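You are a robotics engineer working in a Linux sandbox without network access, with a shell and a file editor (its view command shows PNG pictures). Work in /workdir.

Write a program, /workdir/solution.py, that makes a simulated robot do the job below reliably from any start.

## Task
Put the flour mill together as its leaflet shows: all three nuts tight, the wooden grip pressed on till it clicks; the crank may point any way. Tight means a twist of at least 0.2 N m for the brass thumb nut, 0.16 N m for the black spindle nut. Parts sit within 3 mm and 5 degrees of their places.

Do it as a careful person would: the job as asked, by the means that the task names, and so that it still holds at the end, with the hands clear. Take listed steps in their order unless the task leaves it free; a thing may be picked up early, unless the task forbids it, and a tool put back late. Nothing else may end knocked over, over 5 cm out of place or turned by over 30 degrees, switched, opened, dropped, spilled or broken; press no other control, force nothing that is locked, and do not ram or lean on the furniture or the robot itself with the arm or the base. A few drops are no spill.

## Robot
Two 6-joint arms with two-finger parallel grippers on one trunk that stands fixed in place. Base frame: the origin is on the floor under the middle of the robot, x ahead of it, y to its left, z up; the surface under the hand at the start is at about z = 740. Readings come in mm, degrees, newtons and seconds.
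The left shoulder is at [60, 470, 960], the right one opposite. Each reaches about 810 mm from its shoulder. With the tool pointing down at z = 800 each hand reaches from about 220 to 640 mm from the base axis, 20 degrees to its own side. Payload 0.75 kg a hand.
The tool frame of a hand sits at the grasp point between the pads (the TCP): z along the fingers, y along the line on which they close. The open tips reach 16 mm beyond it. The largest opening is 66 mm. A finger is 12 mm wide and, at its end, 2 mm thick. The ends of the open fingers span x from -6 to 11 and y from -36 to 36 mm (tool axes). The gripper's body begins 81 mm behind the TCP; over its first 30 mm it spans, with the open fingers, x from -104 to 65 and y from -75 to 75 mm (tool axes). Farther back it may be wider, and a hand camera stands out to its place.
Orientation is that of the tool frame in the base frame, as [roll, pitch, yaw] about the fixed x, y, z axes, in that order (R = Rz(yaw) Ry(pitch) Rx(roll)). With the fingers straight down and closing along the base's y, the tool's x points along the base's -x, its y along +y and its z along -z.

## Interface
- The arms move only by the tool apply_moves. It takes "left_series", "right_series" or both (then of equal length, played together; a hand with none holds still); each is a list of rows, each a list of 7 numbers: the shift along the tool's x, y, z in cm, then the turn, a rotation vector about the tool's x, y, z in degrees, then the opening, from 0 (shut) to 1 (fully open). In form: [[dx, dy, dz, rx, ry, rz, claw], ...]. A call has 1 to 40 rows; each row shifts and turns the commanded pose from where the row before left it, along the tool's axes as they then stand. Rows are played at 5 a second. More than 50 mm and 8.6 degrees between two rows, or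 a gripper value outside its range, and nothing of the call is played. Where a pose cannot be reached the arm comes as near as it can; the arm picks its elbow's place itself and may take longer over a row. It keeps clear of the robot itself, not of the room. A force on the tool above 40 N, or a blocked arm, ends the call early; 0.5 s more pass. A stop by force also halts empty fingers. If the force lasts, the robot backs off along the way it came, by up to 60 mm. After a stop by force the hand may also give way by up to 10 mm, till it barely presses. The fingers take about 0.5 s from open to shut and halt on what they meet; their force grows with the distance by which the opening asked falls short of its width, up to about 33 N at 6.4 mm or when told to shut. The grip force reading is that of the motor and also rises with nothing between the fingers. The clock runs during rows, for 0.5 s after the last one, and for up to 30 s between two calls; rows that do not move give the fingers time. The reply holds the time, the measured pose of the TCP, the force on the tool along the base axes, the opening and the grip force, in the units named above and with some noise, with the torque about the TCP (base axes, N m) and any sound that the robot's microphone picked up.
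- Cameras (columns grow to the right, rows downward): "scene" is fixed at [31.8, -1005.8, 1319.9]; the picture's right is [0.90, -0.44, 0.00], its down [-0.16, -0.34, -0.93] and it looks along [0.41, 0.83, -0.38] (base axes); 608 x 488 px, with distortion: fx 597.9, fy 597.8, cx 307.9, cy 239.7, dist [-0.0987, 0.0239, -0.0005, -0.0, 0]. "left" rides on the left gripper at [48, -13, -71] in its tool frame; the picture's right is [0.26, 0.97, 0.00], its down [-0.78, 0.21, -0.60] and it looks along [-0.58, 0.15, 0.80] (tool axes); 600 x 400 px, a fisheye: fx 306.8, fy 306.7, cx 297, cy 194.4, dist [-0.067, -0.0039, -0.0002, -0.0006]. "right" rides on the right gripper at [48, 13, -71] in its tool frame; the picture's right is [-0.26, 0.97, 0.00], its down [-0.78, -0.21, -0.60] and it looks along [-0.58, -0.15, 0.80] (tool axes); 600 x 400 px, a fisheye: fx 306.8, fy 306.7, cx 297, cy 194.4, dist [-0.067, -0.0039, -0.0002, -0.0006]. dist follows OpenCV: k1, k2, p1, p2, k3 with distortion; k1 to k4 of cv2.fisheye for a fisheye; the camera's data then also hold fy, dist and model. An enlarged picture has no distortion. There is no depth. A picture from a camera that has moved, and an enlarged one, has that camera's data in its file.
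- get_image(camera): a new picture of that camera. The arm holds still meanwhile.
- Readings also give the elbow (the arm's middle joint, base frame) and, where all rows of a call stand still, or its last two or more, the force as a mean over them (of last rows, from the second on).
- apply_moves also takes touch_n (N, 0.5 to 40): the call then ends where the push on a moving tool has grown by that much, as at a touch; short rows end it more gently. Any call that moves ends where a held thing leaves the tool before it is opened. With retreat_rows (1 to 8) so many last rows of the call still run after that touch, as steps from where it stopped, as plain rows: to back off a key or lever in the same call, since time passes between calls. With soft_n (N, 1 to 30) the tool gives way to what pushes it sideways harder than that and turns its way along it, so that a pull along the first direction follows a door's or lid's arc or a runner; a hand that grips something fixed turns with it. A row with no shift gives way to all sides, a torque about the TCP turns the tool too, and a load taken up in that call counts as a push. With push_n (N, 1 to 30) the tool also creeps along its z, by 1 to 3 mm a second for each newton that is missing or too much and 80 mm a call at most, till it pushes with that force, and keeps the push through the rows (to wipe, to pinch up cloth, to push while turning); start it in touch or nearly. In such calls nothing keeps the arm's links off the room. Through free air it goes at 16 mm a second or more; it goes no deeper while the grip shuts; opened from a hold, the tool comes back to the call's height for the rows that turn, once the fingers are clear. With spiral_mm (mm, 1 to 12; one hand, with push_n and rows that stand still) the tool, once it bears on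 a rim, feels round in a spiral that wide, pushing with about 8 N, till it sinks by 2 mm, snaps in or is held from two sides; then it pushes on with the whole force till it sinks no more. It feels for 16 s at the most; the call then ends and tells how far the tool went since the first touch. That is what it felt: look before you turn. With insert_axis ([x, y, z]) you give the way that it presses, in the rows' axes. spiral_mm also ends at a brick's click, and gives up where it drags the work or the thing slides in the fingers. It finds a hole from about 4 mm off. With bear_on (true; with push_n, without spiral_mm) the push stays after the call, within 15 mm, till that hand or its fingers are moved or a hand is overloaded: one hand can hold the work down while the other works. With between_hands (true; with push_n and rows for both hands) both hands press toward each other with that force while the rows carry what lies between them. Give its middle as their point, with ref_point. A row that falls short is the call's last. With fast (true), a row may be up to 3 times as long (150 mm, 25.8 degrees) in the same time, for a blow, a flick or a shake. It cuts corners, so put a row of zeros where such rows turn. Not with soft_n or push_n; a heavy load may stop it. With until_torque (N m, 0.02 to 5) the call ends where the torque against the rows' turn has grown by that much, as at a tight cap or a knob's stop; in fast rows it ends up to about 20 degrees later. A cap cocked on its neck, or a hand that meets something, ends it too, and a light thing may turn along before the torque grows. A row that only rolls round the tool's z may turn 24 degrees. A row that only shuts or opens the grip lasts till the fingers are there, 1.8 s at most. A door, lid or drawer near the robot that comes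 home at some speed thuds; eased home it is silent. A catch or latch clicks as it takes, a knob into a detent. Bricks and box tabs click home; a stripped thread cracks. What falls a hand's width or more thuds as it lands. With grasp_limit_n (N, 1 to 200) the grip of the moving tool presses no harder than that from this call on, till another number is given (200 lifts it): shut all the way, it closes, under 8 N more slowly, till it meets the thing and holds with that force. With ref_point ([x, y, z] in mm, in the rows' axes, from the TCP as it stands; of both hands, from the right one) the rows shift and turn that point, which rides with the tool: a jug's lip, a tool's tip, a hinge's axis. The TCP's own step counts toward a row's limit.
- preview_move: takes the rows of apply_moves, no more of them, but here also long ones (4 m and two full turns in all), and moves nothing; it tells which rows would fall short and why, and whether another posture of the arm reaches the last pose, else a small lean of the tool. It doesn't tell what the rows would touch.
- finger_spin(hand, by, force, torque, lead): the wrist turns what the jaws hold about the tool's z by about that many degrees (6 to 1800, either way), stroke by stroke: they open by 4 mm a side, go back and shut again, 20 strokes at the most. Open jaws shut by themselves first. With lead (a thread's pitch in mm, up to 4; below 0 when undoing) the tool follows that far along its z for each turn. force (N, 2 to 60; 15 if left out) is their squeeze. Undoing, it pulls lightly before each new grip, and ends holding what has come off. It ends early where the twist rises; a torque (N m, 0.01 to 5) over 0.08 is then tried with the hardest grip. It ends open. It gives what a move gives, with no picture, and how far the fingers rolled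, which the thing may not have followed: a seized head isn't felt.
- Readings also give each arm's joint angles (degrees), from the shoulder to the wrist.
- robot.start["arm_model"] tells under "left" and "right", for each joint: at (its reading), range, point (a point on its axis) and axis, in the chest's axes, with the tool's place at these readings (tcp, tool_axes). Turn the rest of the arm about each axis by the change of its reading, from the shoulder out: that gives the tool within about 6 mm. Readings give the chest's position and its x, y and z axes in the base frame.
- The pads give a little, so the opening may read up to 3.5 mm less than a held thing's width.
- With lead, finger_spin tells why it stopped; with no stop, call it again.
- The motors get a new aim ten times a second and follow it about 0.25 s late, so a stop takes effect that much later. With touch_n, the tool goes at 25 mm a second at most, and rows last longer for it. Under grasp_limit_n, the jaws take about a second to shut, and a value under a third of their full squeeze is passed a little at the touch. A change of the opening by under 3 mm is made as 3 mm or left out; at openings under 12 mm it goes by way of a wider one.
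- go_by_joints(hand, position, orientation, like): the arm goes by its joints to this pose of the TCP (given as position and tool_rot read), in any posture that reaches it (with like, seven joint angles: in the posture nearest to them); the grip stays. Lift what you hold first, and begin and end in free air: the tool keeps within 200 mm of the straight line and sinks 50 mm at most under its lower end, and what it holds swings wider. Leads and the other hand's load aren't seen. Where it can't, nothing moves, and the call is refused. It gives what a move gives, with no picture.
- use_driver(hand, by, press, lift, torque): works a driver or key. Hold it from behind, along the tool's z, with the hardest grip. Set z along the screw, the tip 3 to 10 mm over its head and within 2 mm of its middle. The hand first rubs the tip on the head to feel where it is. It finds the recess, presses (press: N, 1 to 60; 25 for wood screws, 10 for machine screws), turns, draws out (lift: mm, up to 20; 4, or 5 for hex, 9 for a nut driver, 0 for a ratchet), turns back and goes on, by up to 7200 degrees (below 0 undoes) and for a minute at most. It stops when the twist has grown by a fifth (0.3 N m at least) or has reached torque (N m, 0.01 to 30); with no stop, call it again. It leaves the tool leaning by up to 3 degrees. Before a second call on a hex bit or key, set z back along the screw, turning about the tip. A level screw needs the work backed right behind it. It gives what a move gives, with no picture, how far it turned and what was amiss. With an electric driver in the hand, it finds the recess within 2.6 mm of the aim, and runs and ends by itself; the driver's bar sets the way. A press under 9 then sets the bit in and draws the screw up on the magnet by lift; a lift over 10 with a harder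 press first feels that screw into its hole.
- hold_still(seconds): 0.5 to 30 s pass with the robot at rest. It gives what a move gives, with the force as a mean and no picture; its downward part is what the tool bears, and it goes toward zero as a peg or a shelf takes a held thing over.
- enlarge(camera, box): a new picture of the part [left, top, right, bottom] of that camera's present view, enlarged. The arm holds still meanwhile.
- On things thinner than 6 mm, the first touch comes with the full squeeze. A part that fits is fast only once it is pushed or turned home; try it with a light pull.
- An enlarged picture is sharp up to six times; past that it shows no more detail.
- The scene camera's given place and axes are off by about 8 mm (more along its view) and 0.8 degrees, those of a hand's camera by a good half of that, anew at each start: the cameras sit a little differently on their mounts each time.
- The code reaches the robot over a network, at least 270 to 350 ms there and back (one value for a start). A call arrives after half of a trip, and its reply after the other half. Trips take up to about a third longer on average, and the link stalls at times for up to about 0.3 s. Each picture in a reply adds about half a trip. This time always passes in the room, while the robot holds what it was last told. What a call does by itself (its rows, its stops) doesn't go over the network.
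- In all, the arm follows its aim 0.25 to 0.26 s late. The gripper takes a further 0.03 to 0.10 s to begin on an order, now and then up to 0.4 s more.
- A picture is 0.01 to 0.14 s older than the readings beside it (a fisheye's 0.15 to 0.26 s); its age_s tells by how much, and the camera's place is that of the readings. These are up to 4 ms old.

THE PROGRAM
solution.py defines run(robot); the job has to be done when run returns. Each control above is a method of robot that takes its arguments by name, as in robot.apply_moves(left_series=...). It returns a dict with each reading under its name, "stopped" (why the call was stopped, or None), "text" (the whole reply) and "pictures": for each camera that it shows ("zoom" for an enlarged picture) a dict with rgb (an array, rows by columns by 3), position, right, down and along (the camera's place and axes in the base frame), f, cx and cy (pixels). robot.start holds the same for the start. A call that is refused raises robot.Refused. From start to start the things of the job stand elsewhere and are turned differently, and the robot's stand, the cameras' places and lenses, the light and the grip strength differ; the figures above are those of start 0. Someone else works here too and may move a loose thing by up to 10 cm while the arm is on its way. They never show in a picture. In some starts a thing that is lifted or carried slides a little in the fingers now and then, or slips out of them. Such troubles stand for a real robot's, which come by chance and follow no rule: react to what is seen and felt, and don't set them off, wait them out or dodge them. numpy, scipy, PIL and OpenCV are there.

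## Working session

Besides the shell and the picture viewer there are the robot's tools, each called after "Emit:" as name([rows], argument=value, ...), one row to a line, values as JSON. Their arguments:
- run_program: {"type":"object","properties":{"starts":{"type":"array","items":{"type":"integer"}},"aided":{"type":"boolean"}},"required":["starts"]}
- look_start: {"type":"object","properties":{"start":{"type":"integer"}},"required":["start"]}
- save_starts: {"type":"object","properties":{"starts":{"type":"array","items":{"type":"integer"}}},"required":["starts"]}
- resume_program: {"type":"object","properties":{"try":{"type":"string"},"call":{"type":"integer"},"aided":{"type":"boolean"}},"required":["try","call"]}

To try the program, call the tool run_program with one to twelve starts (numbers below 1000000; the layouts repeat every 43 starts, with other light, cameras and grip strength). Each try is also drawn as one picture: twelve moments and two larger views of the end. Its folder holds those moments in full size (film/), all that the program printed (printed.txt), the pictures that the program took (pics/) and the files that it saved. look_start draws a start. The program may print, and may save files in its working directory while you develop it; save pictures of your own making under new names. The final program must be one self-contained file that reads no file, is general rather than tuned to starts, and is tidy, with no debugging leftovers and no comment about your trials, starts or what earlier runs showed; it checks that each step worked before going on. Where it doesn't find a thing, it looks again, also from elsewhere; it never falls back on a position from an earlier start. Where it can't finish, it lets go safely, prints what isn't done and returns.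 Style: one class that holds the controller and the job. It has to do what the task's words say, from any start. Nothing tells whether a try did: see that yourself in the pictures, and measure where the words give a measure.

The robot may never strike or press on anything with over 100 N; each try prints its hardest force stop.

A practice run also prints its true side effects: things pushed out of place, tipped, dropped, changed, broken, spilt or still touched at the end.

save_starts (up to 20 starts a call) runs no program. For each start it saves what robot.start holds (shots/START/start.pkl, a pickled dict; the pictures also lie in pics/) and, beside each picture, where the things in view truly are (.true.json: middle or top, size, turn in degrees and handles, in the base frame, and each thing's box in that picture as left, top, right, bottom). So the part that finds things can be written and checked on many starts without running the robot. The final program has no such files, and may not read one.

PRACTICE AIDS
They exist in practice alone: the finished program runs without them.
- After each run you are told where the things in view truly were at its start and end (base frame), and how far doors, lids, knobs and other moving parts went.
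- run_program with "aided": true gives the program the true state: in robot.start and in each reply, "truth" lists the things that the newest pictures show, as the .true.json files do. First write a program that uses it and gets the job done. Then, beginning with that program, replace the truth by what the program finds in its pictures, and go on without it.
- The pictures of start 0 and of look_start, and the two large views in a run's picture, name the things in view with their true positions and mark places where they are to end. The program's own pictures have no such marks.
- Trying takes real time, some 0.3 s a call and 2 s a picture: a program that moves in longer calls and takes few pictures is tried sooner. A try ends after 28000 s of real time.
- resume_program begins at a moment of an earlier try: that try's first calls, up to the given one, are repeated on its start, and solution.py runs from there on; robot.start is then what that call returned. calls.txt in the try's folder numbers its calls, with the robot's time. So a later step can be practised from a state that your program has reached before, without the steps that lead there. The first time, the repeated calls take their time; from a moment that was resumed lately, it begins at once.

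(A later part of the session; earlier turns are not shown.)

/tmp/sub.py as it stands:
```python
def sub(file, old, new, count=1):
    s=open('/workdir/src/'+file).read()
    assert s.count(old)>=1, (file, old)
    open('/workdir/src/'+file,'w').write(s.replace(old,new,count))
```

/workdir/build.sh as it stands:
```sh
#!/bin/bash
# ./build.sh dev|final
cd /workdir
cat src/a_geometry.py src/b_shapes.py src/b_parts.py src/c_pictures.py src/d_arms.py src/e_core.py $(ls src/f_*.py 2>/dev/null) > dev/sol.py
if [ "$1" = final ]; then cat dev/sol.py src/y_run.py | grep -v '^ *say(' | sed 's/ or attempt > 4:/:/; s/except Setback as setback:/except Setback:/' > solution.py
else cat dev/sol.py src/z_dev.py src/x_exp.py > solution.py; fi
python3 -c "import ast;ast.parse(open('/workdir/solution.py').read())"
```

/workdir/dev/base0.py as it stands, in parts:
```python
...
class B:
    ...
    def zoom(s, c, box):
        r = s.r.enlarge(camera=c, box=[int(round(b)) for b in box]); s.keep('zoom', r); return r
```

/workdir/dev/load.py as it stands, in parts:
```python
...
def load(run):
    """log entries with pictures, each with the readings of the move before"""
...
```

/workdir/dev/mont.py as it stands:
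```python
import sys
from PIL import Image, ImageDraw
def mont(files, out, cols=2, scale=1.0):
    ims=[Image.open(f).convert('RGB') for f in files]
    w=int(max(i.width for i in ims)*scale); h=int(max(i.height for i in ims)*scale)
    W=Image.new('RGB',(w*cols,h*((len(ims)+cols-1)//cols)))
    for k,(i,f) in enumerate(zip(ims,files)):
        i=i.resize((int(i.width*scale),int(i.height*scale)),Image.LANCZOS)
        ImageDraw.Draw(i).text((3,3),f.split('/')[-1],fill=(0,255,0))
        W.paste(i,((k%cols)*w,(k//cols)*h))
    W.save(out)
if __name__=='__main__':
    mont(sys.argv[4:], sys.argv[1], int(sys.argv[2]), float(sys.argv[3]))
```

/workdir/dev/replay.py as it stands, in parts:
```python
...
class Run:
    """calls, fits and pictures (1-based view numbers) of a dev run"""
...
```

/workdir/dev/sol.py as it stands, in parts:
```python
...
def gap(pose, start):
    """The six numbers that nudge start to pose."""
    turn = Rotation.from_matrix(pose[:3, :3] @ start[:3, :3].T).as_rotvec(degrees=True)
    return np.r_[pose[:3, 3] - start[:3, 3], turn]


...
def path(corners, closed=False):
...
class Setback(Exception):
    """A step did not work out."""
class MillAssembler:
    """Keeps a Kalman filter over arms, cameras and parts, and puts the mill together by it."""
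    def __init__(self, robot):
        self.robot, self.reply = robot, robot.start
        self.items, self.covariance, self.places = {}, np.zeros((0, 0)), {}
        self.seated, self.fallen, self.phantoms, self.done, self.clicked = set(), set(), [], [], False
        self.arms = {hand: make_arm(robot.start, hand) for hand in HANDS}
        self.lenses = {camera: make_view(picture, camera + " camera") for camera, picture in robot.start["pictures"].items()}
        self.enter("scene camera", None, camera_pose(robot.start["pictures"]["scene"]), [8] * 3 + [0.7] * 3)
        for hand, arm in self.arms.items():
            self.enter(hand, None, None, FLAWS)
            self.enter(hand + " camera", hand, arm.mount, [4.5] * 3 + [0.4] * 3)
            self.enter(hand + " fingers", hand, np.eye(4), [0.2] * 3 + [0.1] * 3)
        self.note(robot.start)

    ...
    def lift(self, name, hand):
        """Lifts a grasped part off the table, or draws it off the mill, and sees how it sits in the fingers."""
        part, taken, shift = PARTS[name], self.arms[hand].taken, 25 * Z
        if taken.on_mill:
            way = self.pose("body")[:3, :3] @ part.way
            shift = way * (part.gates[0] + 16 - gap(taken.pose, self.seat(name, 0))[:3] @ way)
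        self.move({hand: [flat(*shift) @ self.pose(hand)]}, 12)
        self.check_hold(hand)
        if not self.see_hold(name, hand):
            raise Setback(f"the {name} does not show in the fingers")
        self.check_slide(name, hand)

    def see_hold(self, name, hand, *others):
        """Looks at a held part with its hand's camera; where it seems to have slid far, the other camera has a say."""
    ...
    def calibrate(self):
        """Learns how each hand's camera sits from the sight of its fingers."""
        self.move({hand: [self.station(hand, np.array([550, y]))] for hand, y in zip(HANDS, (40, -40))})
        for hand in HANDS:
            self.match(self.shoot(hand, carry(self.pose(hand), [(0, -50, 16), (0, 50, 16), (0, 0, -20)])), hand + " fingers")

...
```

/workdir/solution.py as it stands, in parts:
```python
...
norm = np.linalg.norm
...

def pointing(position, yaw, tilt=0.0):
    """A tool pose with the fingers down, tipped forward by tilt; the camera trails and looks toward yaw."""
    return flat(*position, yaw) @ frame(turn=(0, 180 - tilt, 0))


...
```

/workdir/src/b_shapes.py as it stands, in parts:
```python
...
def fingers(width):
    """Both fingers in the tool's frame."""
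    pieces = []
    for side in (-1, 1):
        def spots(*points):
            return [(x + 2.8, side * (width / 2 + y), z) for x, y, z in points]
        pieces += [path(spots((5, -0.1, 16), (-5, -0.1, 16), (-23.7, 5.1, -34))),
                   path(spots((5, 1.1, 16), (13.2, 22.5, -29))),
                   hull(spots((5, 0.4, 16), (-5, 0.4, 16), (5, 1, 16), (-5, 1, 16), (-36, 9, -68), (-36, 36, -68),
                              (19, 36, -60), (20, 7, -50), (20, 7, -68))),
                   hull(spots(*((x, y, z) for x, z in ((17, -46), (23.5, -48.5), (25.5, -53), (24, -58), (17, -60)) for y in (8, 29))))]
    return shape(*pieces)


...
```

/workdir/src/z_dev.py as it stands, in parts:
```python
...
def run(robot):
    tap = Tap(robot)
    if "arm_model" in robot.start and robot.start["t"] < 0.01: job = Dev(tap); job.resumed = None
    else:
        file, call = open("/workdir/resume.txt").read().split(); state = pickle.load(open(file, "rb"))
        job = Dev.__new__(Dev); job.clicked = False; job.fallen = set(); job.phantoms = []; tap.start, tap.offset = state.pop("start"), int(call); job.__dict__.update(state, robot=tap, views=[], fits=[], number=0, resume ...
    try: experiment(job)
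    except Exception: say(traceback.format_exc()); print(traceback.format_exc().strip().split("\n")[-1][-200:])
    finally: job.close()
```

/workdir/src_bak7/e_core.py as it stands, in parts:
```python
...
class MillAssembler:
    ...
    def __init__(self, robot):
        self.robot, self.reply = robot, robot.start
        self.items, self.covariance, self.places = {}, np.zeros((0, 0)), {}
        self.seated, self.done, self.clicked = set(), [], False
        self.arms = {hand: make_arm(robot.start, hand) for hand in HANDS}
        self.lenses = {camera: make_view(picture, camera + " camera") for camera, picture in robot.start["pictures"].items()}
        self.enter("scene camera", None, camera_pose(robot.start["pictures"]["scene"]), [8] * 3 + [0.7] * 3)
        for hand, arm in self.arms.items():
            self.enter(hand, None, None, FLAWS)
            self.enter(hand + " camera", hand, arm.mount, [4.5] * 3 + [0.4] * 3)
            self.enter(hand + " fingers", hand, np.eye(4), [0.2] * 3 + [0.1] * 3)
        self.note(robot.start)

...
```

View /tmp/m1.png

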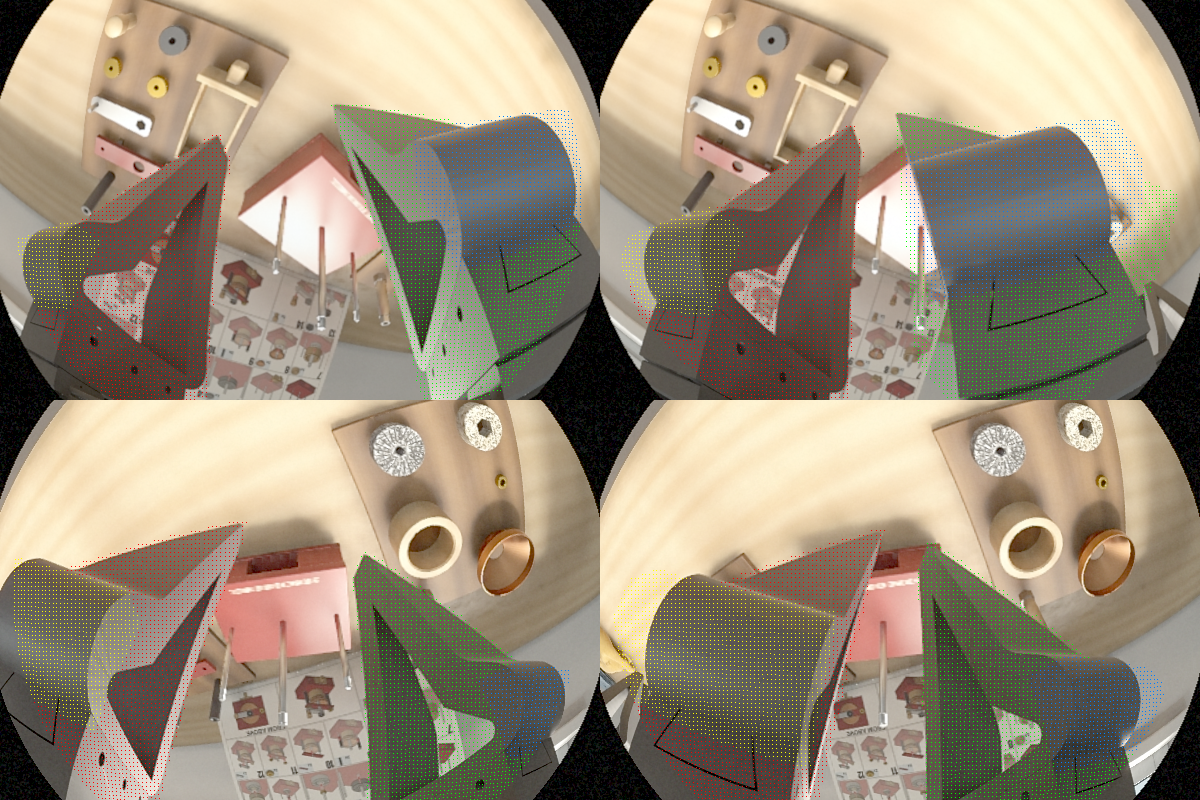

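```bash
cd /workdir; cat > /tmp/e3.py <<'E'
import sys; sys.path.insert(0,'/tmp')
from sub import sub
sub('b_shapes.py','''(19, 36, -60), (20, 7, -50), (20, 7, -68))),''','''(19, 36, -60), (20, 8, -50), (20, 8, -68))),''')
sub('f_4_parts.py','''        """Lifts a grasped part off the table, or draws it off the mill, and sees how it sits in the fingers."""''','''        """Lifts a grasped part off the table, or draws it off the mill, and sees how it sits in the fingers.

        A part that the fingers feel but keep hiding is left to the other hand's camera, which sees it at the mill.
        """''')
sub('f_4_parts.py','''        if not self.see_hold(name, hand):
            raise Setback(f"the {name} does not show in the fingers")
''','''        if not self.see_hold(name, hand) and self.unseen.count(name) < 3:
            self.unseen.append(name)
            raise Setback(f"the {name} does not show in the fingers")
''')
sub('e_core.py','''        self.seated, self.fallen, self.phantoms, self.done, self.clicked = set(), set(), [], [], False
''','''        self.seated, self.done, self.clicked = set(), [], False
        self.fallen, self.phantoms, self.unseen = set(), [], []
''')
sub('z_dev.py','job.phantoms = [];','job.phantoms = []; job.unseen = [];')
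E
python3 /tmp/e3.py; ./build.sh dev; cat > /tmp/c.py <<'E'
import sys; sys.path.insert(0,'/workdir/dev')
from replay import *
import sol
from sol import *
sol.say=lambda *a:None
j=MillAssembler(Run('057_start35')); j.calibrate()
for h,a in j.arms.items(): print(gap(j.items[h+' camera'].pose,a.mount))
E
python3 /tmp/c.py; ./build.sh final; cp solution.py dev/final_v4.py; diff dev/final_v3.py solution.py
```

```text
[-1.49 -1.35 -0.6  -0.11  0.68 -0.49]
[-6.82  5.01 -7.03 -0.02  0.11  0.33]
229,231c229,230
<                               (19, 36, -60), (20, 7, -50), (20, 7, -68))),
<                    hull(spots((19, 7, -48), (19, 40, -48), (30, 7, -53), (30, 40, -53), (33, 7, -68), (33, 40, -68),
<                               (19, 7, -68), (19, 40, -68)))]
---
>                               (19, 36, -60), (20, 8, -50), (20, 8, -68))),
>                    hull(spots(*((x, y, z) for x, z in ((17, -46), (23.5, -48.5), (25.5, -53), (24, -58), (17, -60)) for y in (8, 29))))]
733c732,733
<         self.seated, self.fallen, self.phantoms, self.done, self.clicked = set(), set(), [], [], False
---
>         self.seated, self.done, self.clicked = set(), [], False
>         self.fallen, self.phantoms, self.unseen = set(), [], []
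1358c1358,1361
<         """Lifts a grasped part off the table, or draws it off the mill, and sees how it sits in the fingers."""
---
>         """Lifts a grasped part off the table, or draws it off the mill, and sees how it sits in the fingers.
> 
>         A part that the fingers feel but keep hiding is left to the other hand's camera, which sees it at the mill.
>         """
1365c1368,1369
<         if not self.see_hold(name, hand):
---
>         if not self.see_hold(name, hand) and self.unseen.count(name) < 3:
>             self.unseen.append(name)
```

Emit:
run_program(starts=[35,38,39,40,41,42])

```text
start 35: the program ran to its end; ended at 1970 s after 970 calls; force stops 0; side effects: none; picture: runs/058_start35/film.png
truly, at the start (base frame, mm): red mill body middle [559.0, 14.0, 835.0], turned -107.0 degrees; flour drawer middle [500.0, -155.0, 767.0], turned -90.0 degrees; grey millstone middle [431.0, 210.0, 759.0], turned -91.0 degrees; brass bush middle [513.0, 339.0, 754.0], turned -91.0 degrees; drive shaft middle [646.0, 192.0, 798.0], turned -91.0 degrees; beige millstone middle [432.0, 320.0, 760.0], turned -91.0 degrees; wooden stone casing middle [541.0, 207.0, 771.0], turned -91.0 degrees; copper hopper middle [620.0, 320.0, 770.0], turned -91.0 degrees; black pillar middle [677.0, -180.0, 791.0], turned -90.0 degrees; black pillar middle [677.0, -280.0, 791.0], turned -90.0 degrees; red bridge bar middle [620.0, -230.0, 762.0], turned -90.0 degrees; mill crank middle [558.0, -278.0, 765.0], turned -90.0 degrees; brass thumb nut middle [500.0, -235.0, 757.0], turned -90.0 degrees; brass thumb nut middle [500.0, -305.0, 757.0], turned -90.0 degrees; black spindle nut middle [440.0, -235.0, 758.0], turned -90.0 degrees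; wooden crank grip middle [440.0, -305.0, 770.0], turned -90.0 degrees
truly, at the end (base frame, mm): red mill body middle [292.0, -1.0, 835.0], turned -30.0 degrees; flour drawer middle [276.0, -26.0, 768.0], turned -30.0 degrees; grey millstone middle [292.0, -1.0, 804.0], turned -113.0 degrees; drive shaft middle [292.0, -1.0, 870.0], turned -162.0 degrees; beige millstone middle [292.0, -1.0, 823.0], turned -102.0 degrees; wooden stone casing middle [292.0, -2.0, 816.0], turned 177.0 degrees; copper hopper middle [293.0, -1.0, 854.0], turned -128.0 degrees; black pillar middle [347.0, -33.0, 836.0], turned 34.0 degrees; black pillar middle [237.0, 31.0, 836.0], turned -43.0 degrees; red bridge bar middle [292.0, 0.0, 881.0], turned -31.0 degrees; mill crank middle [285.0, -37.0, 919.0], turned -102.0 degrees; brass thumb nut middle [237.0, 31.0, 892.0], turned -7.0 degrees; brass thumb nut middle [347.0, -34.0, 892.0], turned -116.0 degrees; black spindle nut middle [292.0, -1.0, 927.0], turned 180.0 degrees; wooden crank grip middle [277.0, -76.0, 933.0], turned -50.0 degrees; millstone board middle [537.0, 269.0, 752.0], turned -91.0 degrees
The mill is put together.

start 38: the program ran to its end; ended at 1791 s after 860 calls; force stops 0; side effects: none; picture: runs/058_start38/film.png
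truly, at the start (base frame, mm): red mill body middle [563.0, 3.0, 835.0], turned -74.0 degrees; flour drawer middle [500.0, -155.0, 767.0], turned -90.0 degrees; grey millstone middle [418.0, 222.0, 759.0], turned -97.0 degrees; brass bush middle [513.0, 342.0, 754.0], turned -97.0 degrees; drive shaft middle [630.0, 183.0, 798.0], turned -97.0 degrees; beige millstone middle [431.0, 331.0, 760.0], turned -97.0 degrees; wooden stone casing middle [527.0, 208.0, 771.0], turned -97.0 degrees; copper hopper middle [617.0, 312.0, 770.0], turned -97.0 degrees; black pillar middle [677.0, -180.0, 791.0], turned -90.0 degrees; black pillar middle [677.0, -280.0, 791.0], turned -90.0 degrees; red bridge bar middle [620.0, -230.0, 762.0], turned -90.0 degrees; mill crank middle [558.0, -278.0, 765.0], turned -90.0 degrees; brass thumb nut middle [500.0, -235.0, 757.0], turned -90.0 degrees; brass thumb nut middle [500.0, -305.0, 757.0], turned -90.0 degrees; black spindle nut middle [440.0, -235.0, 758.0], turned -90.0 degrees; wooden crank grip middle [440.0, -305.0, 770.0], turned -90.0 degrees
truly, at the end (base frame, mm): red mill body middle [302.0, -3.0, 835.0], turned -30.0 degrees; flour drawer middle [286.0, -29.0, 768.0], turned -30.0 degrees; grey millstone middle [302.0, -2.0, 804.0], turned -121.0 degrees; drive shaft middle [302.0, -3.0, 870.0], turned -163.0 degrees; beige millstone middle [302.0, -3.0, 823.0], turned -161.0 degrees; wooden stone casing middle [301.0, -2.0, 816.0], turned 177.0 degrees; copper hopper middle [302.0, -3.0, 854.0], turned -145.0 degrees; black pillar middle [247.0, 29.0, 836.0], turned -42.0 degrees; black pillar middle [357.0, -35.0, 836.0], turned 39.0 degrees; red bridge bar middle [303.0, -3.0, 881.0], turned -30.0 degrees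; mill crank middle [295.0, -39.0, 919.0], turned -103.0 degrees; brass thumb nut middle [247.0, 29.0, 892.0], turned -120.0 degrees; brass thumb nut middle [357.0, -35.0, 892.0], turned -32.0 degrees; black spindle nut middle [302.0, -3.0, 927.0], turned -161.0 degrees; wooden crank grip middle [286.0, -78.0, 933.0], turned -54.0 degrees; millstone board middle [530.0, 270.0, 752.0], turned -97.0 degrees
The mill is put together.

start 39: the program ran to its end; ended at 1906 s after 912 calls; force stops 0; side effects: none; picture: runs/058_start39/film.png
truly, at the start (base frame, mm): red mill body middle [568.0, 33.0, 835.0], turned -78.0 degrees; flour drawer middle [500.0, -155.0, 767.0], turned -90.0 degrees; grey millstone middle [443.0, 198.0, 759.0], turned -88.0 degrees; brass bush middle [517.0, 331.0, 754.0], turned -88.0 degrees; drive shaft middle [658.0, 192.0, 798.0], turned -88.0 degrees; beige millstone middle [438.0, 308.0, 760.0], turned -88.0 degrees; wooden stone casing middle [553.0, 200.0, 771.0], turned -88.0 degrees; copper hopper middle [625.0, 318.0, 770.0], turned -88.0 degrees; black pillar middle [677.0, -180.0, 791.0], turned -90.0 degrees; black pillar middle [677.0, -280.0, 791.0], turned -90.0 degrees; red bridge bar middle [620.0, -230.0, 762.0], turned -90.0 degrees; mill crank middle [558.0, -278.0, 765.0], turned -90.0 degrees; brass thumb nut middle [500.0, -235.0, 757.0], turned -90.0 degrees; brass thumb nut middle [500.0, -305.0, 757.0], turned -90.0 degrees; black spindle nut middle [440.0, -235.0, 758.0], turned -90.0 degrees; wooden crank grip middle [440.0, -305.0, 770.0], turned -90.0 degrees
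truly, at the end (base frame, mm): red mill body middle [298.0, -1.0, 835.0], turned -31.0 degrees; flour drawer middle [281.0, -26.0, 768.0], turned -31.0 degrees; grey millstone middle [298.0, 0.0, 804.0], turned -119.0 degrees; drive shaft middle [298.0, -1.0, 870.0], turned -164.0 degrees; wooden stone casing middle [298.0, -1.0, 816.0], turned -88.0 degrees; copper hopper middle [298.0, -1.0, 854.0], turned -152.0 degrees; black pillar middle [352.0, -33.0, 836.0], turned -53.0 degrees; black pillar middle [243.0, 31.0, 836.0], turned -32.0 degrees; red bridge bar middle [298.0, -1.0, 881.0], turned -31.0 degrees; mill crank middle [289.0, -37.0, 919.0], turned -104.0 degrees; brass thumb nut middle [353.0, -33.0, 892.0], turned -128.0 degrees; brass thumb nut middle [243.0, 32.0, 892.0], turned -79.0 degrees; black spindle nut middle [298.0, -1.0, 927.0], turned -127.0 degrees; wooden crank grip middle [279.0, -75.0, 933.0], turned -45.0 degrees
The mill is put together.

start 40: the program ran to its end; ended at 2026 s after 942 calls; force stops 0; side effects: none; picture: runs/058_start40/film.png
truly, at the start (base frame, mm): red mill body middle [591.0, 47.0, 835.0], turned -92.0 degrees; flour drawer middle [500.0, -155.0, 767.0], turned -90.0 degrees; grey millstone middle [450.0, 210.0, 759.0], turned -90.0 degrees; brass bush middle [530.0, 340.0, 754.0], turned -90.0 degrees; drive shaft middle [665.0, 195.0, 798.0], turned -90.0 degrees; beige millstone middle [450.0, 320.0, 760.0], turned -90.0 degrees; wooden stone casing middle [560.0, 208.0, 771.0], turned -90.0 degrees; copper hopper middle [637.0, 322.0, 770.0], turned -90.0 degrees; black pillar middle [677.0, -180.0, 791.0], turned -90.0 degrees; black pillar middle [677.0, -280.0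, 791.0], turned -90.0 degrees; red bridge bar middle [620.0, -230.0, 762.0], turned -90.0 degrees; mill crank middle [558.0, -278.0, 765.0], turned -90.0 degrees; brass thumb nut middle [500.0, -235.0, 757.0], turned -90.0 degrees; brass thumb nut middle [500.0, -305.0, 757.0], turned -90.0 degrees; black spindle nut middle [440.0, -235.0, 758.0], turned -90.0 degrees; wooden crank grip middle [440.0, -305.0, 770.0], turned -90.0 degrees
truly, at the end (base frame, mm): red mill body middle [293.0, -5.0, 835.0], turned -28.0 degrees; flour drawer middle [278.0, -31.0, 768.0], turned -28.0 degrees; grey millstone middle [293.0, -4.0, 804.0], turned -124.0 degrees; drive shaft middle [293.0, -4.0, 870.0], turned -162.0 degrees; wooden stone casing middle [294.0, -4.0, 816.0], turned -95.0 degrees; copper hopper middle [293.0, -4.0, 854.0], turned -163.0 degrees; black pillar middle [350.0, -35.0, 836.0], turned -61.0 degrees; black pillar middle [237.0, 25.0, 836.0], turned -127.0 degrees; red bridge bar middle [293.0, -4.0, 881.0], turned 152.0 degrees; mill crank middle [285.0, -40.0, 919.0], turned -103.0 degrees; brass thumb nut middle [350.0, -34.0, 892.0], turned 139.0 degrees; brass thumb nut middle [236.0, 25.0, 892.0], turned -25.0 degrees; black spindle nut middle [293.0, -5.0, 927.0], turned 174.0 degrees; wooden crank grip middle [276.0, -79.0, 933.0], turned -56.0 degrees
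The mill is put together.

start 41: the program ran to its end; ended at 2011 s after 990 calls; force stops 0; side effects: none; picture: runs/058_start41/film.png
truly, at the start (base frame, mm): red mill body middle [563.0, 8.0, 835.0], turned -101.0 degrees; flour drawer middle [500.0, -155.0, 767.0], turned -90.0 degrees; grey millstone middle [423.0, 199.0, 759.0], turned -94.0 degrees; brass bush middle [513.0, 323.0, 754.0], turned -94.0 degrees; drive shaft middle [637.0, 168.0, 798.0], turned -94.0 degrees; beige millstone middle [431.0, 308.0, 760.0], turned -94.0 degrees; wooden stone casing middle [533.0, 189.0, 771.0], turned -94.0 degrees; copper hopper middle [618.0, 297.0, 770.0], turned -94.0 degrees; black pillar middle [677.0, -180.0, 791.0], turned -90.0 degrees; black pillar middle [677.0, -280.0, 791.0], turned -90.0 degrees; red bridge bar middle [620.0, -230.0, 762.0], turned -90.0 degrees; mill crank middle [558.0, -278.0, 765.0], turned -90.0 degrees; brass thumb nut middle [500.0, -235.0, 757.0], turned -90.0 degrees; brass thumb nut middle [500.0, -305.0, 757.0], turned -90.0 degrees; black spindle nut middle [440.0, -235.0, 758.0], turned -90.0 degrees; wooden crank grip middle [440.0, -305.0, 770.0], turned -90.0 degrees
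truly, at the end (base frame, mm): red mill body middle [308.0, 0.0, 835.0], turned -25.0 degrees; flour drawer middle [296.0, -28.0, 768.0], turned -24.0 degrees; grey millstone middle [308.0, 1.0, 804.0], turned -116.0 degrees; brass bush middle [308.0, 0.0, 817.0], turned -138.0 degrees; drive shaft middle [308.0, 0.0, 870.0], turned -156.0 degrees; beige millstone middle [308.0, 0.0, 823.0], turned -96.0 degrees; wooden stone casing middle [309.0, 0.0, 816.0], turned -89.0 degrees; copper hopper middle [310.0, 1.0, 854.0], turned -134.0 degrees; black pillar middle [250.0, 27.0, 836.0], turned -130.0 degrees; black pillar middle [366.0, -26.0, 836.0], turned 43.0 degrees; red bridge bar middle [308.0, 0.0, 881.0], turned -24.0 degrees; mill crank middle [274.0, -14.0, 919.0], turned -157.0 degrees; brass thumb nut middle [250.0, 27.0, 892.0], turned -111.0 degrees; brass thumb nut middle [366.0, -27.0, 892.0], turned -117.0 degrees; black spindle nut middle [308.0, 0.0, 927.0], turned 126.0 degrees; wooden crank grip middle [237.0, -29.0, 933.0], turned -42.0 degrees
The mill is put together.

start 42: the program ran to its end; ended at 1878 s after 894 calls; force stops 0; side effects: none; picture: runs/058_start42/film.png
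truly, at the start (base frame, mm): red mill body middle [593.0, 39.0, 835.0], turned -104.0 degrees; flour drawer middle [500.0, -155.0, 767.0], turned -90.0 degrees; grey millstone middle [450.0, 210.0, 759.0], turned -90.0 degrees; brass bush middle [530.0, 340.0, 754.0], turned -90.0 degrees; drive shaft middle [665.0, 195.0, 798.0], turned -90.0 degrees; beige millstone middle [450.0, 320.0, 760.0], turned -90.0 degrees; wooden stone casing middle [560.0, 208.0, 771.0], turned -90.0 degrees; copper hopper middle [637.0, 322.0, 770.0], turned -90.0 degrees; black pillar middle [677.0, -180.0, 791.0], turned -90.0 degrees; black pillar middle [677.0, -280.0, 791.0], turned -90.0 degrees; red bridge bar middle [620.0, -230.0, 762.0], turned -90.0 degrees; mill crank middle [558.0, -278.0, 765.0], turned -90.0 degrees; brass thumb nut middle [500.0, -235.0, 757.0], turned -90.0 degrees; brass thumb nut middle [500.0, -305.0, 757.0], turned -90.0 degrees; black spindle nut middle [440.0, -235.0, 758.0], turned -90.0 degrees; wooden crank grip middle [440.0, -305.0, 770.0], turned -90.0 degrees
truly, at the end (base frame, mm): red mill body middle [298.0, -1.0, 835.0], turned -29.0 degrees; flour drawer middle [283.0, -27.0, 768.0], turned -29.0 degrees; grey millstone middle [298.0, -1.0, 804.0], turned -116.0 degrees; drive shaft middle [298.0, -1.0, 870.0], turned -161.0 degrees; wooden stone casing middle [298.0, -1.0, 816.0], turned -178.0 degrees; copper hopper middle [299.0, -1.0, 854.0], turned -113.0 degrees; black pillar middle [242.0, 30.0, 836.0], turned -134.0 degrees; black pillar middle [353.0, -32.0, 836.0], turned 30.0 degrees; red bridge bar middle [298.0, -2.0, 881.0], turned 151.0 degrees; mill crank middle [291.0, -38.0, 919.0], turned -101.0 degrees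; brass thumb nut middle [242.0, 30.0, 892.0], turned -66.0 degrees; brass thumb nut middle [354.0, -32.0, 892.0], turned 127.0 degrees; black spindle nut middle [298.0, -1.0, 927.0], turned -118.0 degrees; wooden crank grip middle [283.0, -77.0, 933.0], turned -50.0 degrees
The mill is put together.
```

```bash
cd /workdir; cmp solution.py dev/final_v4.py && echo same; python3 - <<'E'
import json,glob,os,numpy as np,subprocess
out=[]
for run in ('058_start39','058_start40','058_start42'):
    fs=sorted(glob.glob(f'runs/{run}/pics/*zoom.json'),key=lambda f:int(os.path.basename(f).split('_')[0]))
    D=[(int(os.path.basename(f).split('_')[0]),np.array(json.load(open(f))['position']),f) for f in fs]
    L,Rr=D[-2][1],D[-1][1]
    pairs=[b for a,b in zip(D,D[1:]) if b[0]==a[0]+1 and np.linalg.norm(a[1]-L)<25 and np.linalg.norm(b[1]-Rr)<25]
    print(run,[p[0] for p in pairs][:12])
    out+=[p[2].replace('.json','.png') for p in pairs[2:9]]
subprocess.run(['python3','dev/mont.py','/tmp/m1.png','7','0.38']+out)
E
```

```text
same
058_start39 [186, 202, 231, 261, 291, 293, 322, 366, 410, 446, 485, 544]
058_start40 [170, 188, 232, 268, 305, 307, 339, 382, 429, 459, 496, 555]
058_start42 [169, 185, 214, 243, 275, 277, 312, 356, 404, 440, 473, 521]
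```

View /tmp/m1.png

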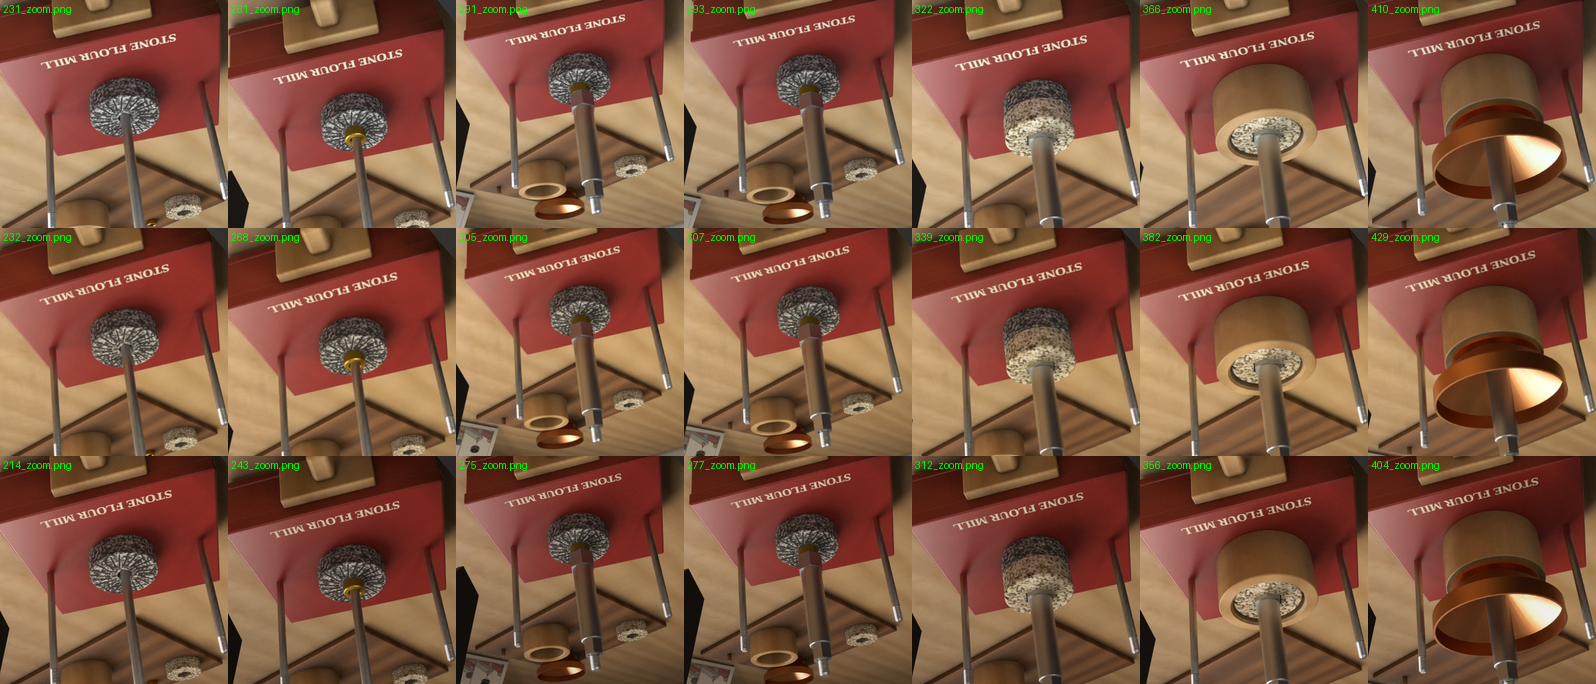

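Emit:
run_program(starts=[1042,2032,3022,4007,5044,6035])

```text
start 1042: the program ran to its end; ended at 1917 s after 937 calls; force stops 0; side effects: none; picture: runs/059_start1042/film.png
truly, at the start (base frame, mm): red mill body middle [547.0, 35.0, 835.0], turned -106.0 degrees; flour drawer middle [500.0, -155.0, 767.0], turned -90.0 degrees; grey millstone middle [455.0, 207.0, 759.0], turned -88.0 degrees; brass bush middle [530.0, 339.0, 754.0], turned -88.0 degrees; drive shaft middle [670.0, 199.0, 798.0], turned -88.0 degrees; beige millstone middle [451.0, 316.0, 760.0], turned -88.0 degrees; wooden stone casing middle [565.0, 208.0, 771.0], turned -88.0 degrees; copper hopper middle [638.0, 325.0, 770.0], turned -88.0 degrees; black pillar middle [677.0, -180.0, 791.0], turned -90.0 degrees; black pillar middle [677.0, -280.0, 791.0], turned -90.0 degrees; red bridge bar middle [620.0, -230.0, 762.0], turned -90.0 degrees; mill crank middle [558.0, -278.0, 765.0], turned -90.0 degrees; brass thumb nut middle [500.0, -235.0, 757.0], turned -90.0 degrees; brass thumb nut middle [500.0, -305.0, 757.0], turned -90.0 degrees; black spindle nut middle [440.0, -235.0, 758.0], turned -90.0 degrees; wooden crank grip middle [440.0, -305.0, 770.0], turned -90.0 degrees
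truly, at the end (base frame, mm): red mill body middle [298.0, -2.0, 835.0], turned -29.0 degrees; flour drawer middle [283.0, -28.0, 768.0], turned -29.0 degrees; grey millstone middle [298.0, -3.0, 804.0], turned -120.0 degrees; drive shaft middle [299.0, -3.0, 870.0], turned -148.0 degrees; wooden stone casing middle [298.0, -3.0, 816.0], turned 159.0 degrees; copper hopper middle [299.0, -3.0, 854.0], turned -114.0 degrees; black pillar middle [243.0, 29.0, 836.0], turned -132.0 degrees; black pillar middle [354.0, -34.0, 836.0], turned -58.0 degrees; red bridge bar middle [299.0, -2.0, 881.0], turned -30.0 degrees; mill crank middle [267.0, -21.0, 919.0], turned -150.0 degrees; brass thumb nut middle [354.0, -34.0, 892.0], turned -34.0 degrees; brass thumb nut middle [243.0, 29.0, 892.0], turned -127.0 degrees; black spindle nut middle [298.0, -2.0, 927.0], turned -52.0 degrees; wooden crank grip middle [233.0, -41.0, 933.0], turned -45.0 degrees
The mill is put together.

start 2032: the program ran to its end; ended at 1920 s after 917 calls; force stops 0; side effects: none; picture: runs/059_start2032/film.png
truly, at the start (base frame, mm): red mill body middle [511.0, 7.0, 835.0], turned -98.0 degrees; flour drawer middle [500.0, -155.0, 767.0], turned -90.0 degrees; grey millstone middle [450.0, 210.0, 759.0], turned -90.0 degrees; brass bush middle [530.0, 340.0, 754.0], turned -90.0 degrees; drive shaft middle [665.0, 195.0, 798.0], turned -90.0 degrees; beige millstone middle [450.0, 320.0, 760.0], turned -90.0 degrees; wooden stone casing middle [560.0, 208.0, 771.0], turned -90.0 degrees; copper hopper middle [637.0, 322.0, 770.0], turned -90.0 degrees; black pillar middle [677.0, -180.0, 791.0], turned -90.0 degrees; black pillar middle [677.0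, -280.0, 791.0], turned -90.0 degrees; red bridge bar middle [620.0, -230.0, 762.0], turned -90.0 degrees; mill crank middle [558.0, -278.0, 765.0], turned -90.0 degrees; brass thumb nut middle [500.0, -235.0, 757.0], turned -90.0 degrees; brass thumb nut middle [500.0, -305.0, 757.0], turned -90.0 degrees; black spindle nut middle [440.0, -235.0, 758.0], turned -90.0 degrees; wooden crank grip middle [440.0, -305.0, 770.0], turned -90.0 degrees
truly, at the end (base frame, mm): red mill body middle [288.0, -3.0, 835.0], turned -28.0 degrees; flour drawer middle [274.0, -29.0, 768.0], turned -28.0 degrees; grey millstone middle [289.0, -3.0, 804.0], turned -124.0 degrees; drive shaft middle [289.0, -3.0, 870.0], turned -160.0 degrees; wooden stone casing middle [289.0, -3.0, 816.0], turned -97.0 degrees; copper hopper middle [289.0, -2.0, 854.0], turned -163.0 degrees; black pillar middle [345.0, -32.0, 836.0], turned -50.0 degrees; black pillar middle [232.0, 27.0, 836.0], turned -123.0 degrees; red bridge bar middle [289.0, -2.0, 881.0], turned 152.0 degrees; mill crank middle [283.0, -39.0, 919.0], turned -100.0 degrees; brass thumb nut middle [345.0, -32.0, 892.0], turned -159.0 degrees; brass thumb nut middle [232.0, 27.0, 892.0], turned -86.0 degrees; black spindle nut middle [288.0, -3.0, 927.0], turned -116.0 degrees; wooden crank grip middle [276.0, -79.0, 933.0], turned -55.0 degrees
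The mill is put together.

start 3022: the program ran to its end; ended at 2091 s after 1035 calls; force stops 0; side effects: none; picture: runs/059_start3022/film.png
truly, at the start (base frame, mm): red mill body middle [583.0, 24.0, 835.0], turned -80.0 degrees; flour drawer middle [500.0, -155.0, 767.0], turned -90.0 degrees; grey millstone middle [421.0, 215.0, 759.0], turned -93.0 degrees; brass bush middle [507.0, 341.0, 754.0], turned -93.0 degrees; drive shaft middle [635.0, 189.0, 798.0], turned -93.0 degrees; beige millstone middle [426.0, 324.0, 760.0], turned -93.0 degrees; wooden stone casing middle [531.0, 207.0, 771.0], turned -93.0 degrees; copper hopper middle [613.0, 318.0, 770.0], turned -93.0 degrees; black pillar middle [677.0, -180.0, 791.0], turned -90.0 degrees; black pillar middle [677.0, -280.0, 791.0], turned -90.0 degrees; red bridge bar middle [620.0, -230.0, 762.0], turned -90.0 degrees; mill crank middle [558.0, -278.0, 765.0], turned -90.0 degrees; brass thumb nut middle [500.0, -235.0, 757.0], turned -90.0 degrees; brass thumb nut middle [500.0, -305.0, 757.0], turned -90.0 degrees; black spindle nut middle [440.0, -235.0, 758.0], turned -90.0 degrees; wooden crank grip middle [440.0, -305.0, 770.0], turned -90.0 degrees
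truly, at the end (base frame, mm): red mill body middle [312.0, -3.0, 835.0], turned -28.0 degrees; flour drawer middle [297.0, -29.0, 768.0], turned -29.0 degrees; grey millstone middle [312.0, -2.0, 804.0], turned -113.0 degrees; brass bush middle [312.0, -2.0, 817.0], turned -143.0 degrees; drive shaft middle [312.0, -2.0, 870.0], turned -164.0 degrees; beige millstone middle [313.0, -2.0, 823.0], turned -102.0 degrees; wooden stone casing middle [313.0, -3.0, 816.0], turned -90.0 degrees; copper hopper middle [313.0, -4.0, 854.0], turned -143.0 degrees; black pillar middle [368.0, -33.0, 836.0], turned 37.0 degrees; black pillar middle [256.0, 28.0, 836.0], turned -127.0 degrees; red bridge bar middle [313.0, -3.0, 881.0], turned -29.0 degrees; mill crank middle [304.0, -38.0, 919.0], turned -104.0 degrees; brass thumb nut middle [368.0, -33.0, 892.0], turned -104.0 degrees; brass thumb nut middle [256.0, 28.0, 892.0], turned -76.0 degrees; black spindle nut middle [312.0, -3.0, 927.0], turned 167.0 degrees; wooden crank grip middle [294.0, -77.0, 933.0], turned -59.0 degrees
The mill is put together.

start 4007: the program ran to its end; ended at 1960 s after 979 calls; force stops 0; side effects: none; picture: runs/059_start4007/film.png
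truly, at the start (base frame, mm): red mill body middle [563.0, 20.0, 835.0], turned -66.0 degrees; flour drawer middle [500.0, -155.0, 767.0], turned -90.0 degrees; grey millstone middle [435.0, 194.0, 759.0], turned -89.0 degrees; brass bush middle [512.0, 325.0, 754.0], turned -89.0 degrees; drive shaft middle [650.0, 183.0, 798.0], turned -89.0 degrees; beige millstone middle [433.0, 304.0, 760.0], turned -89.0 degrees; wooden stone casing middle [545.0, 194.0, 771.0], turned -89.0 degrees; copper hopper middle [620.0, 309.0, 770.0], turned -89.0 degrees; black pillar middle [677.0, -180.0, 791.0], turned -90.0 degrees; black pillar middle [677.0, -280.0, 791.0], turned -90.0 degrees; red bridge bar middle [620.0, -230.0, 762.0], turned -90.0 degrees; mill crank middle [558.0, -278.0, 765.0], turned -90.0 degrees; brass thumb nut middle [500.0, -235.0, 757.0], turned -90.0 degrees; brass thumb nut middle [500.0, -305.0, 757.0], turned -90.0 degrees; black spindle nut middle [440.0, -235.0, 758.0], turned -90.0 degrees; wooden crank grip middle [440.0, -305.0, 770.0], turned -90.0 degrees
truly, at the end (base frame, mm): red mill body middle [298.0, 2.0, 835.0], turned -27.0 degrees; flour drawer middle [284.0, -25.0, 768.0], turned -27.0 degrees; grey millstone middle [298.0, 2.0, 804.0], turned -125.0 degrees; brass bush middle [298.0, 1.0, 817.0], turned -139.0 degrees; drive shaft middle [298.0, 2.0, 870.0], turned -160.0 degrees; beige millstone middle [298.0, 2.0, 823.0], turned -98.0 degrees; wooden stone casing middle [298.0, 2.0, 816.0], turned -77.0 degrees; copper hopper middle [299.0, 1.0, 854.0], turned -146.0 degrees; black pillar middle [355.0, -28.0, 836.0], turned -58.0 degrees; black pillar middle [241.0, 31.0, 836.0], turned -124.0 degrees; red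 bridge bar middle [298.0, 2.0, 881.0], turned -27.0 degrees; mill crank middle [292.0, -34.0, 919.0], turned -100.0 degrees; brass thumb nut middle [241.0, 31.0, 892.0], turned -76.0 degrees; brass thumb nut middle [355.0, -28.0, 892.0], turned -126.0 degrees; black spindle nut middle [298.0, 2.0, 927.0], turned -115.0 degrees; wooden crank grip middle [285.0, -74.0, 933.0], turned -57.0 degrees
The mill is put together.

start 5044: the program ran to its end; ended at 1931 s after 947 calls; force stops 0; side effects: none; picture: runs/059_start5044/film.png
truly, at the start (base frame, mm): red mill body middle [536.0, 39.0, 835.0], turned -90.0 degrees; flour drawer middle [500.0, -155.0, 767.0], turned -90.0 degrees; grey millstone middle [462.0, 191.0, 759.0], turned -88.0 degrees; brass bush middle [538.0, 324.0, 754.0], turned -88.0 degrees; drive shaft middle [678.0, 183.0, 798.0], turned -88.0 degrees; beige millstone middle [459.0, 301.0, 760.0], turned -88.0 degrees; wooden stone casing middle [572.0, 193.0, 771.0], turned -88.0 degrees; copper hopper middle [645.0, 309.0, 770.0], turned -88.0 degrees; black pillar middle [677.0, -180.0, 791.0], turned -90.0 degrees; black pillar middle [677.0, -280.0, 791.0], turned -90.0 degrees; red bridge bar middle [620.0, -230.0, 762.0], turned -90.0 degrees; mill crank middle [558.0, -278.0, 765.0], turned -90.0 degrees; brass thumb nut middle [500.0, -235.0, 757.0], turned -90.0 degrees; brass thumb nut middle [500.0, -305.0, 757.0], turned -90.0 degrees; black spindle nut middle [440.0, -235.0, 758.0], turned -90.0 degrees; wooden crank grip middle [440.0, -305.0, 770.0], turned -90.0 degrees
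truly, at the end (base frame, mm): red mill body middle [299.0, -4.0, 835.0], turned -30.0 degrees; flour drawer middle [284.0, -30.0, 768.0], turned -30.0 degrees; grey millstone middle [299.0, -3.0, 804.0], turned -110.0 degrees; drive shaft middle [299.0, -4.0, 870.0], turned -153.0 degrees; wooden stone casing middle [300.0, -4.0, 816.0], turned -29.0 degrees; copper hopper middle [300.0, -5.0, 854.0], turned -104.0 degrees; black pillar middle [244.0, 28.0, 836.0], turned -133.0 degrees; black pillar middle [355.0, -36.0, 836.0], turned -51.0 degrees; red bridge bar middle [299.0, -3.0, 881.0], turned -30.0 degrees; mill crank middle [297.0, -41.0, 919.0], turned -94.0 degrees; brass thumb nut middle [244.0, 28.0, 892.0], turned -112.0 degrees; brass thumb nut middle [355.0, -36.0, 892.0], turned -117.0 degrees; black spindle nut middle [299.0, -4.0, 927.0], turned -124.0 degrees; wooden crank grip middle [295.0, -80.0, 933.0], turned -59.0 degrees
The mill is put together.

start 6035: the program ran to its end; ended at 2218 s after 1134 calls; force stops 0; side effects: none; picture: runs/059_start6035/film.png
truly, at the start (base frame, mm): red mill body middle [588.0, 33.0, 835.0], turned -73.0 degrees; flour drawer middle [494.0, -155.0, 767.0], turned -89.0 degrees; grey millstone middle [435.0, 209.0, 759.0], turned -90.0 degrees; brass bush middle [516.0, 338.0, 754.0], turned -90.0 degrees; drive shaft middle [650.0, 192.0, 798.0], turned -90.0 degrees; beige millstone middle [436.0, 319.0, 760.0], turned -90.0 degrees; wooden stone casing middle [545.0, 206.0, 771.0], turned -90.0 degrees; copper hopper middle [623.0, 319.0, 770.0], turned -90.0 degrees; black pillar middle [671.0, -178.0, 791.0], turned -89.0 degrees; black pillar middle [672.0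, -278.0, 791.0], turned -89.0 degrees; red bridge bar middle [615.0, -229.0, 762.0], turned -89.0 degrees; mill crank middle [553.0, -278.0, 765.0], turned -89.0 degrees; brass thumb nut middle [495.0, -235.0, 757.0], turned -89.0 degrees; brass thumb nut middle [495.0, -305.0, 757.0], turned -89.0 degrees; black spindle nut middle [435.0, -236.0, 758.0], turned -89.0 degrees; wooden crank grip middle [435.0, -306.0, 770.0], turned -89.0 degrees
truly, at the end (base frame, mm): red mill body middle [298.0, -2.0, 835.0], turned -29.0 degrees; flour drawer middle [282.0, -28.0, 768.0], turned -29.0 degrees; grey millstone middle [298.0, -2.0, 804.0], turned -114.0 degrees; drive shaft middle [298.0, -2.0, 870.0], turned -159.0 degrees; beige millstone middle [297.0, -2.0, 823.0], turned -99.0 degrees; wooden stone casing middle [297.0, -3.0, 816.0], turned -180.0 degrees; copper hopper middle [297.0, -4.0, 854.0], turned -123.0 degrees; black pillar middle [242.0, 29.0, 836.0], turned -43.0 degrees; black pillar middle [354.0, -33.0, 836.0], turned -129.0 degrees; red bridge bar middle [298.0, -1.0, 881.0], turned -29.0 degrees; mill crank middle [292.0, -39.0, 919.0], turned -99.0 degrees; brass thumb nut middle [354.0, -33.0, 892.0], turned -93.0 degrees; brass thumb nut middle [242.0, 29.0, 892.0], turned 21.0 degrees; black spindle nut middle [298.0, -2.0, 927.0], turned -123.0 degrees; wooden crank grip middle [286.0, -78.0, 933.0], turned -56.0 degrees; crank board middle [552.0, -229.0, 752.0], turned -89.0 degrees
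The mill is put together.
```

```bash
cd /workdir; cmp solution.py dev/final_v4.py && echo same; grep -nE "say\(|open\(|pickle|truth|print\(|^import|^from|^class" solution.py; python3 - <<'E'
import json,glob,os,numpy as np,subprocess
out=[]
for d in sorted(glob.glob('runs/05[89]_*')):
    fs=sorted(glob.glob(d+'/pics/*zoom.json'),key=lambda f:int(os.path.basename(f).split('_')[0]))
    D=[(int(os.path.basename(f).split('_')[0]),np.array((j:=json.load(open(f)))['position']),f,np.array(j['along'])) for f in fs]
    G=[]
    for n,p,f,a in D:
        if G and np.linalg.norm(p-G[-1][1])<2 and n-G[-1][4]<3: G[-1][2]+=1; G[-1][4]=n
        else: G.append([n,p,1,a,n])
    print(d[5:],'searches',[(n,c,*(p+a*(750-p[2])/a[2])[:2].round().astype(int).tolist()) for n,p,c,a,_ in G if c>=3 and n>85])
    if d[-4:] in ('1042','2032','5044'):
        L,R=D[-2][1],D[-1][1]
        pairs=[b for a,b in zip(D,D[1:]) if b[0]==a[0]+1 and np.linalg.norm(a[1]-L)<25 and np.linalg.norm(b[1]-R)<25]
        k=next(i for i in range(2,len(pairs)) if pairs[i+1][0]-pairs[i][0]==2)
        out+=[p[2].replace('.json','.png') for p in (pairs[k+2],pairs[k+3])]
subprocess.run(['python3','dev/mont.py','/tmp/m1.png','6','0.38']+out)
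E
```

```text
same
7:from functools import lru_cache
8:from itertools import combinations, product
9:from types import SimpleNamespace as Record
11:import cv2
12:import numpy as np
13:from scipy.optimize import milp
14:from scipy.spatial import ConvexHull
15:from scipy.spatial.transform import Rotation
722:class Setback(Exception):
726:class MillAssembler:
1835:            print("The mill is put together.")
1837:            print(f"Stopped, as {error}. Not done:", ", ".join(name for name in list(PARTS)[1:] if name not in self.done))
058_start35 searches []
058_start38 searches []
058_start39 searches []
058_start40 searches []
058_start41 searches [(131, 4, 486, -159)]
058_start42 searches []
059_start1042 searches [(602, 3, 438, -240)]
059_start2032 searches []
059_start3022 searches [(495, 3, 714, -283)]
059_start4007 searches []
059_start5044 searches []
059_start6035 searches [(327, 3, 425, 318)]
```

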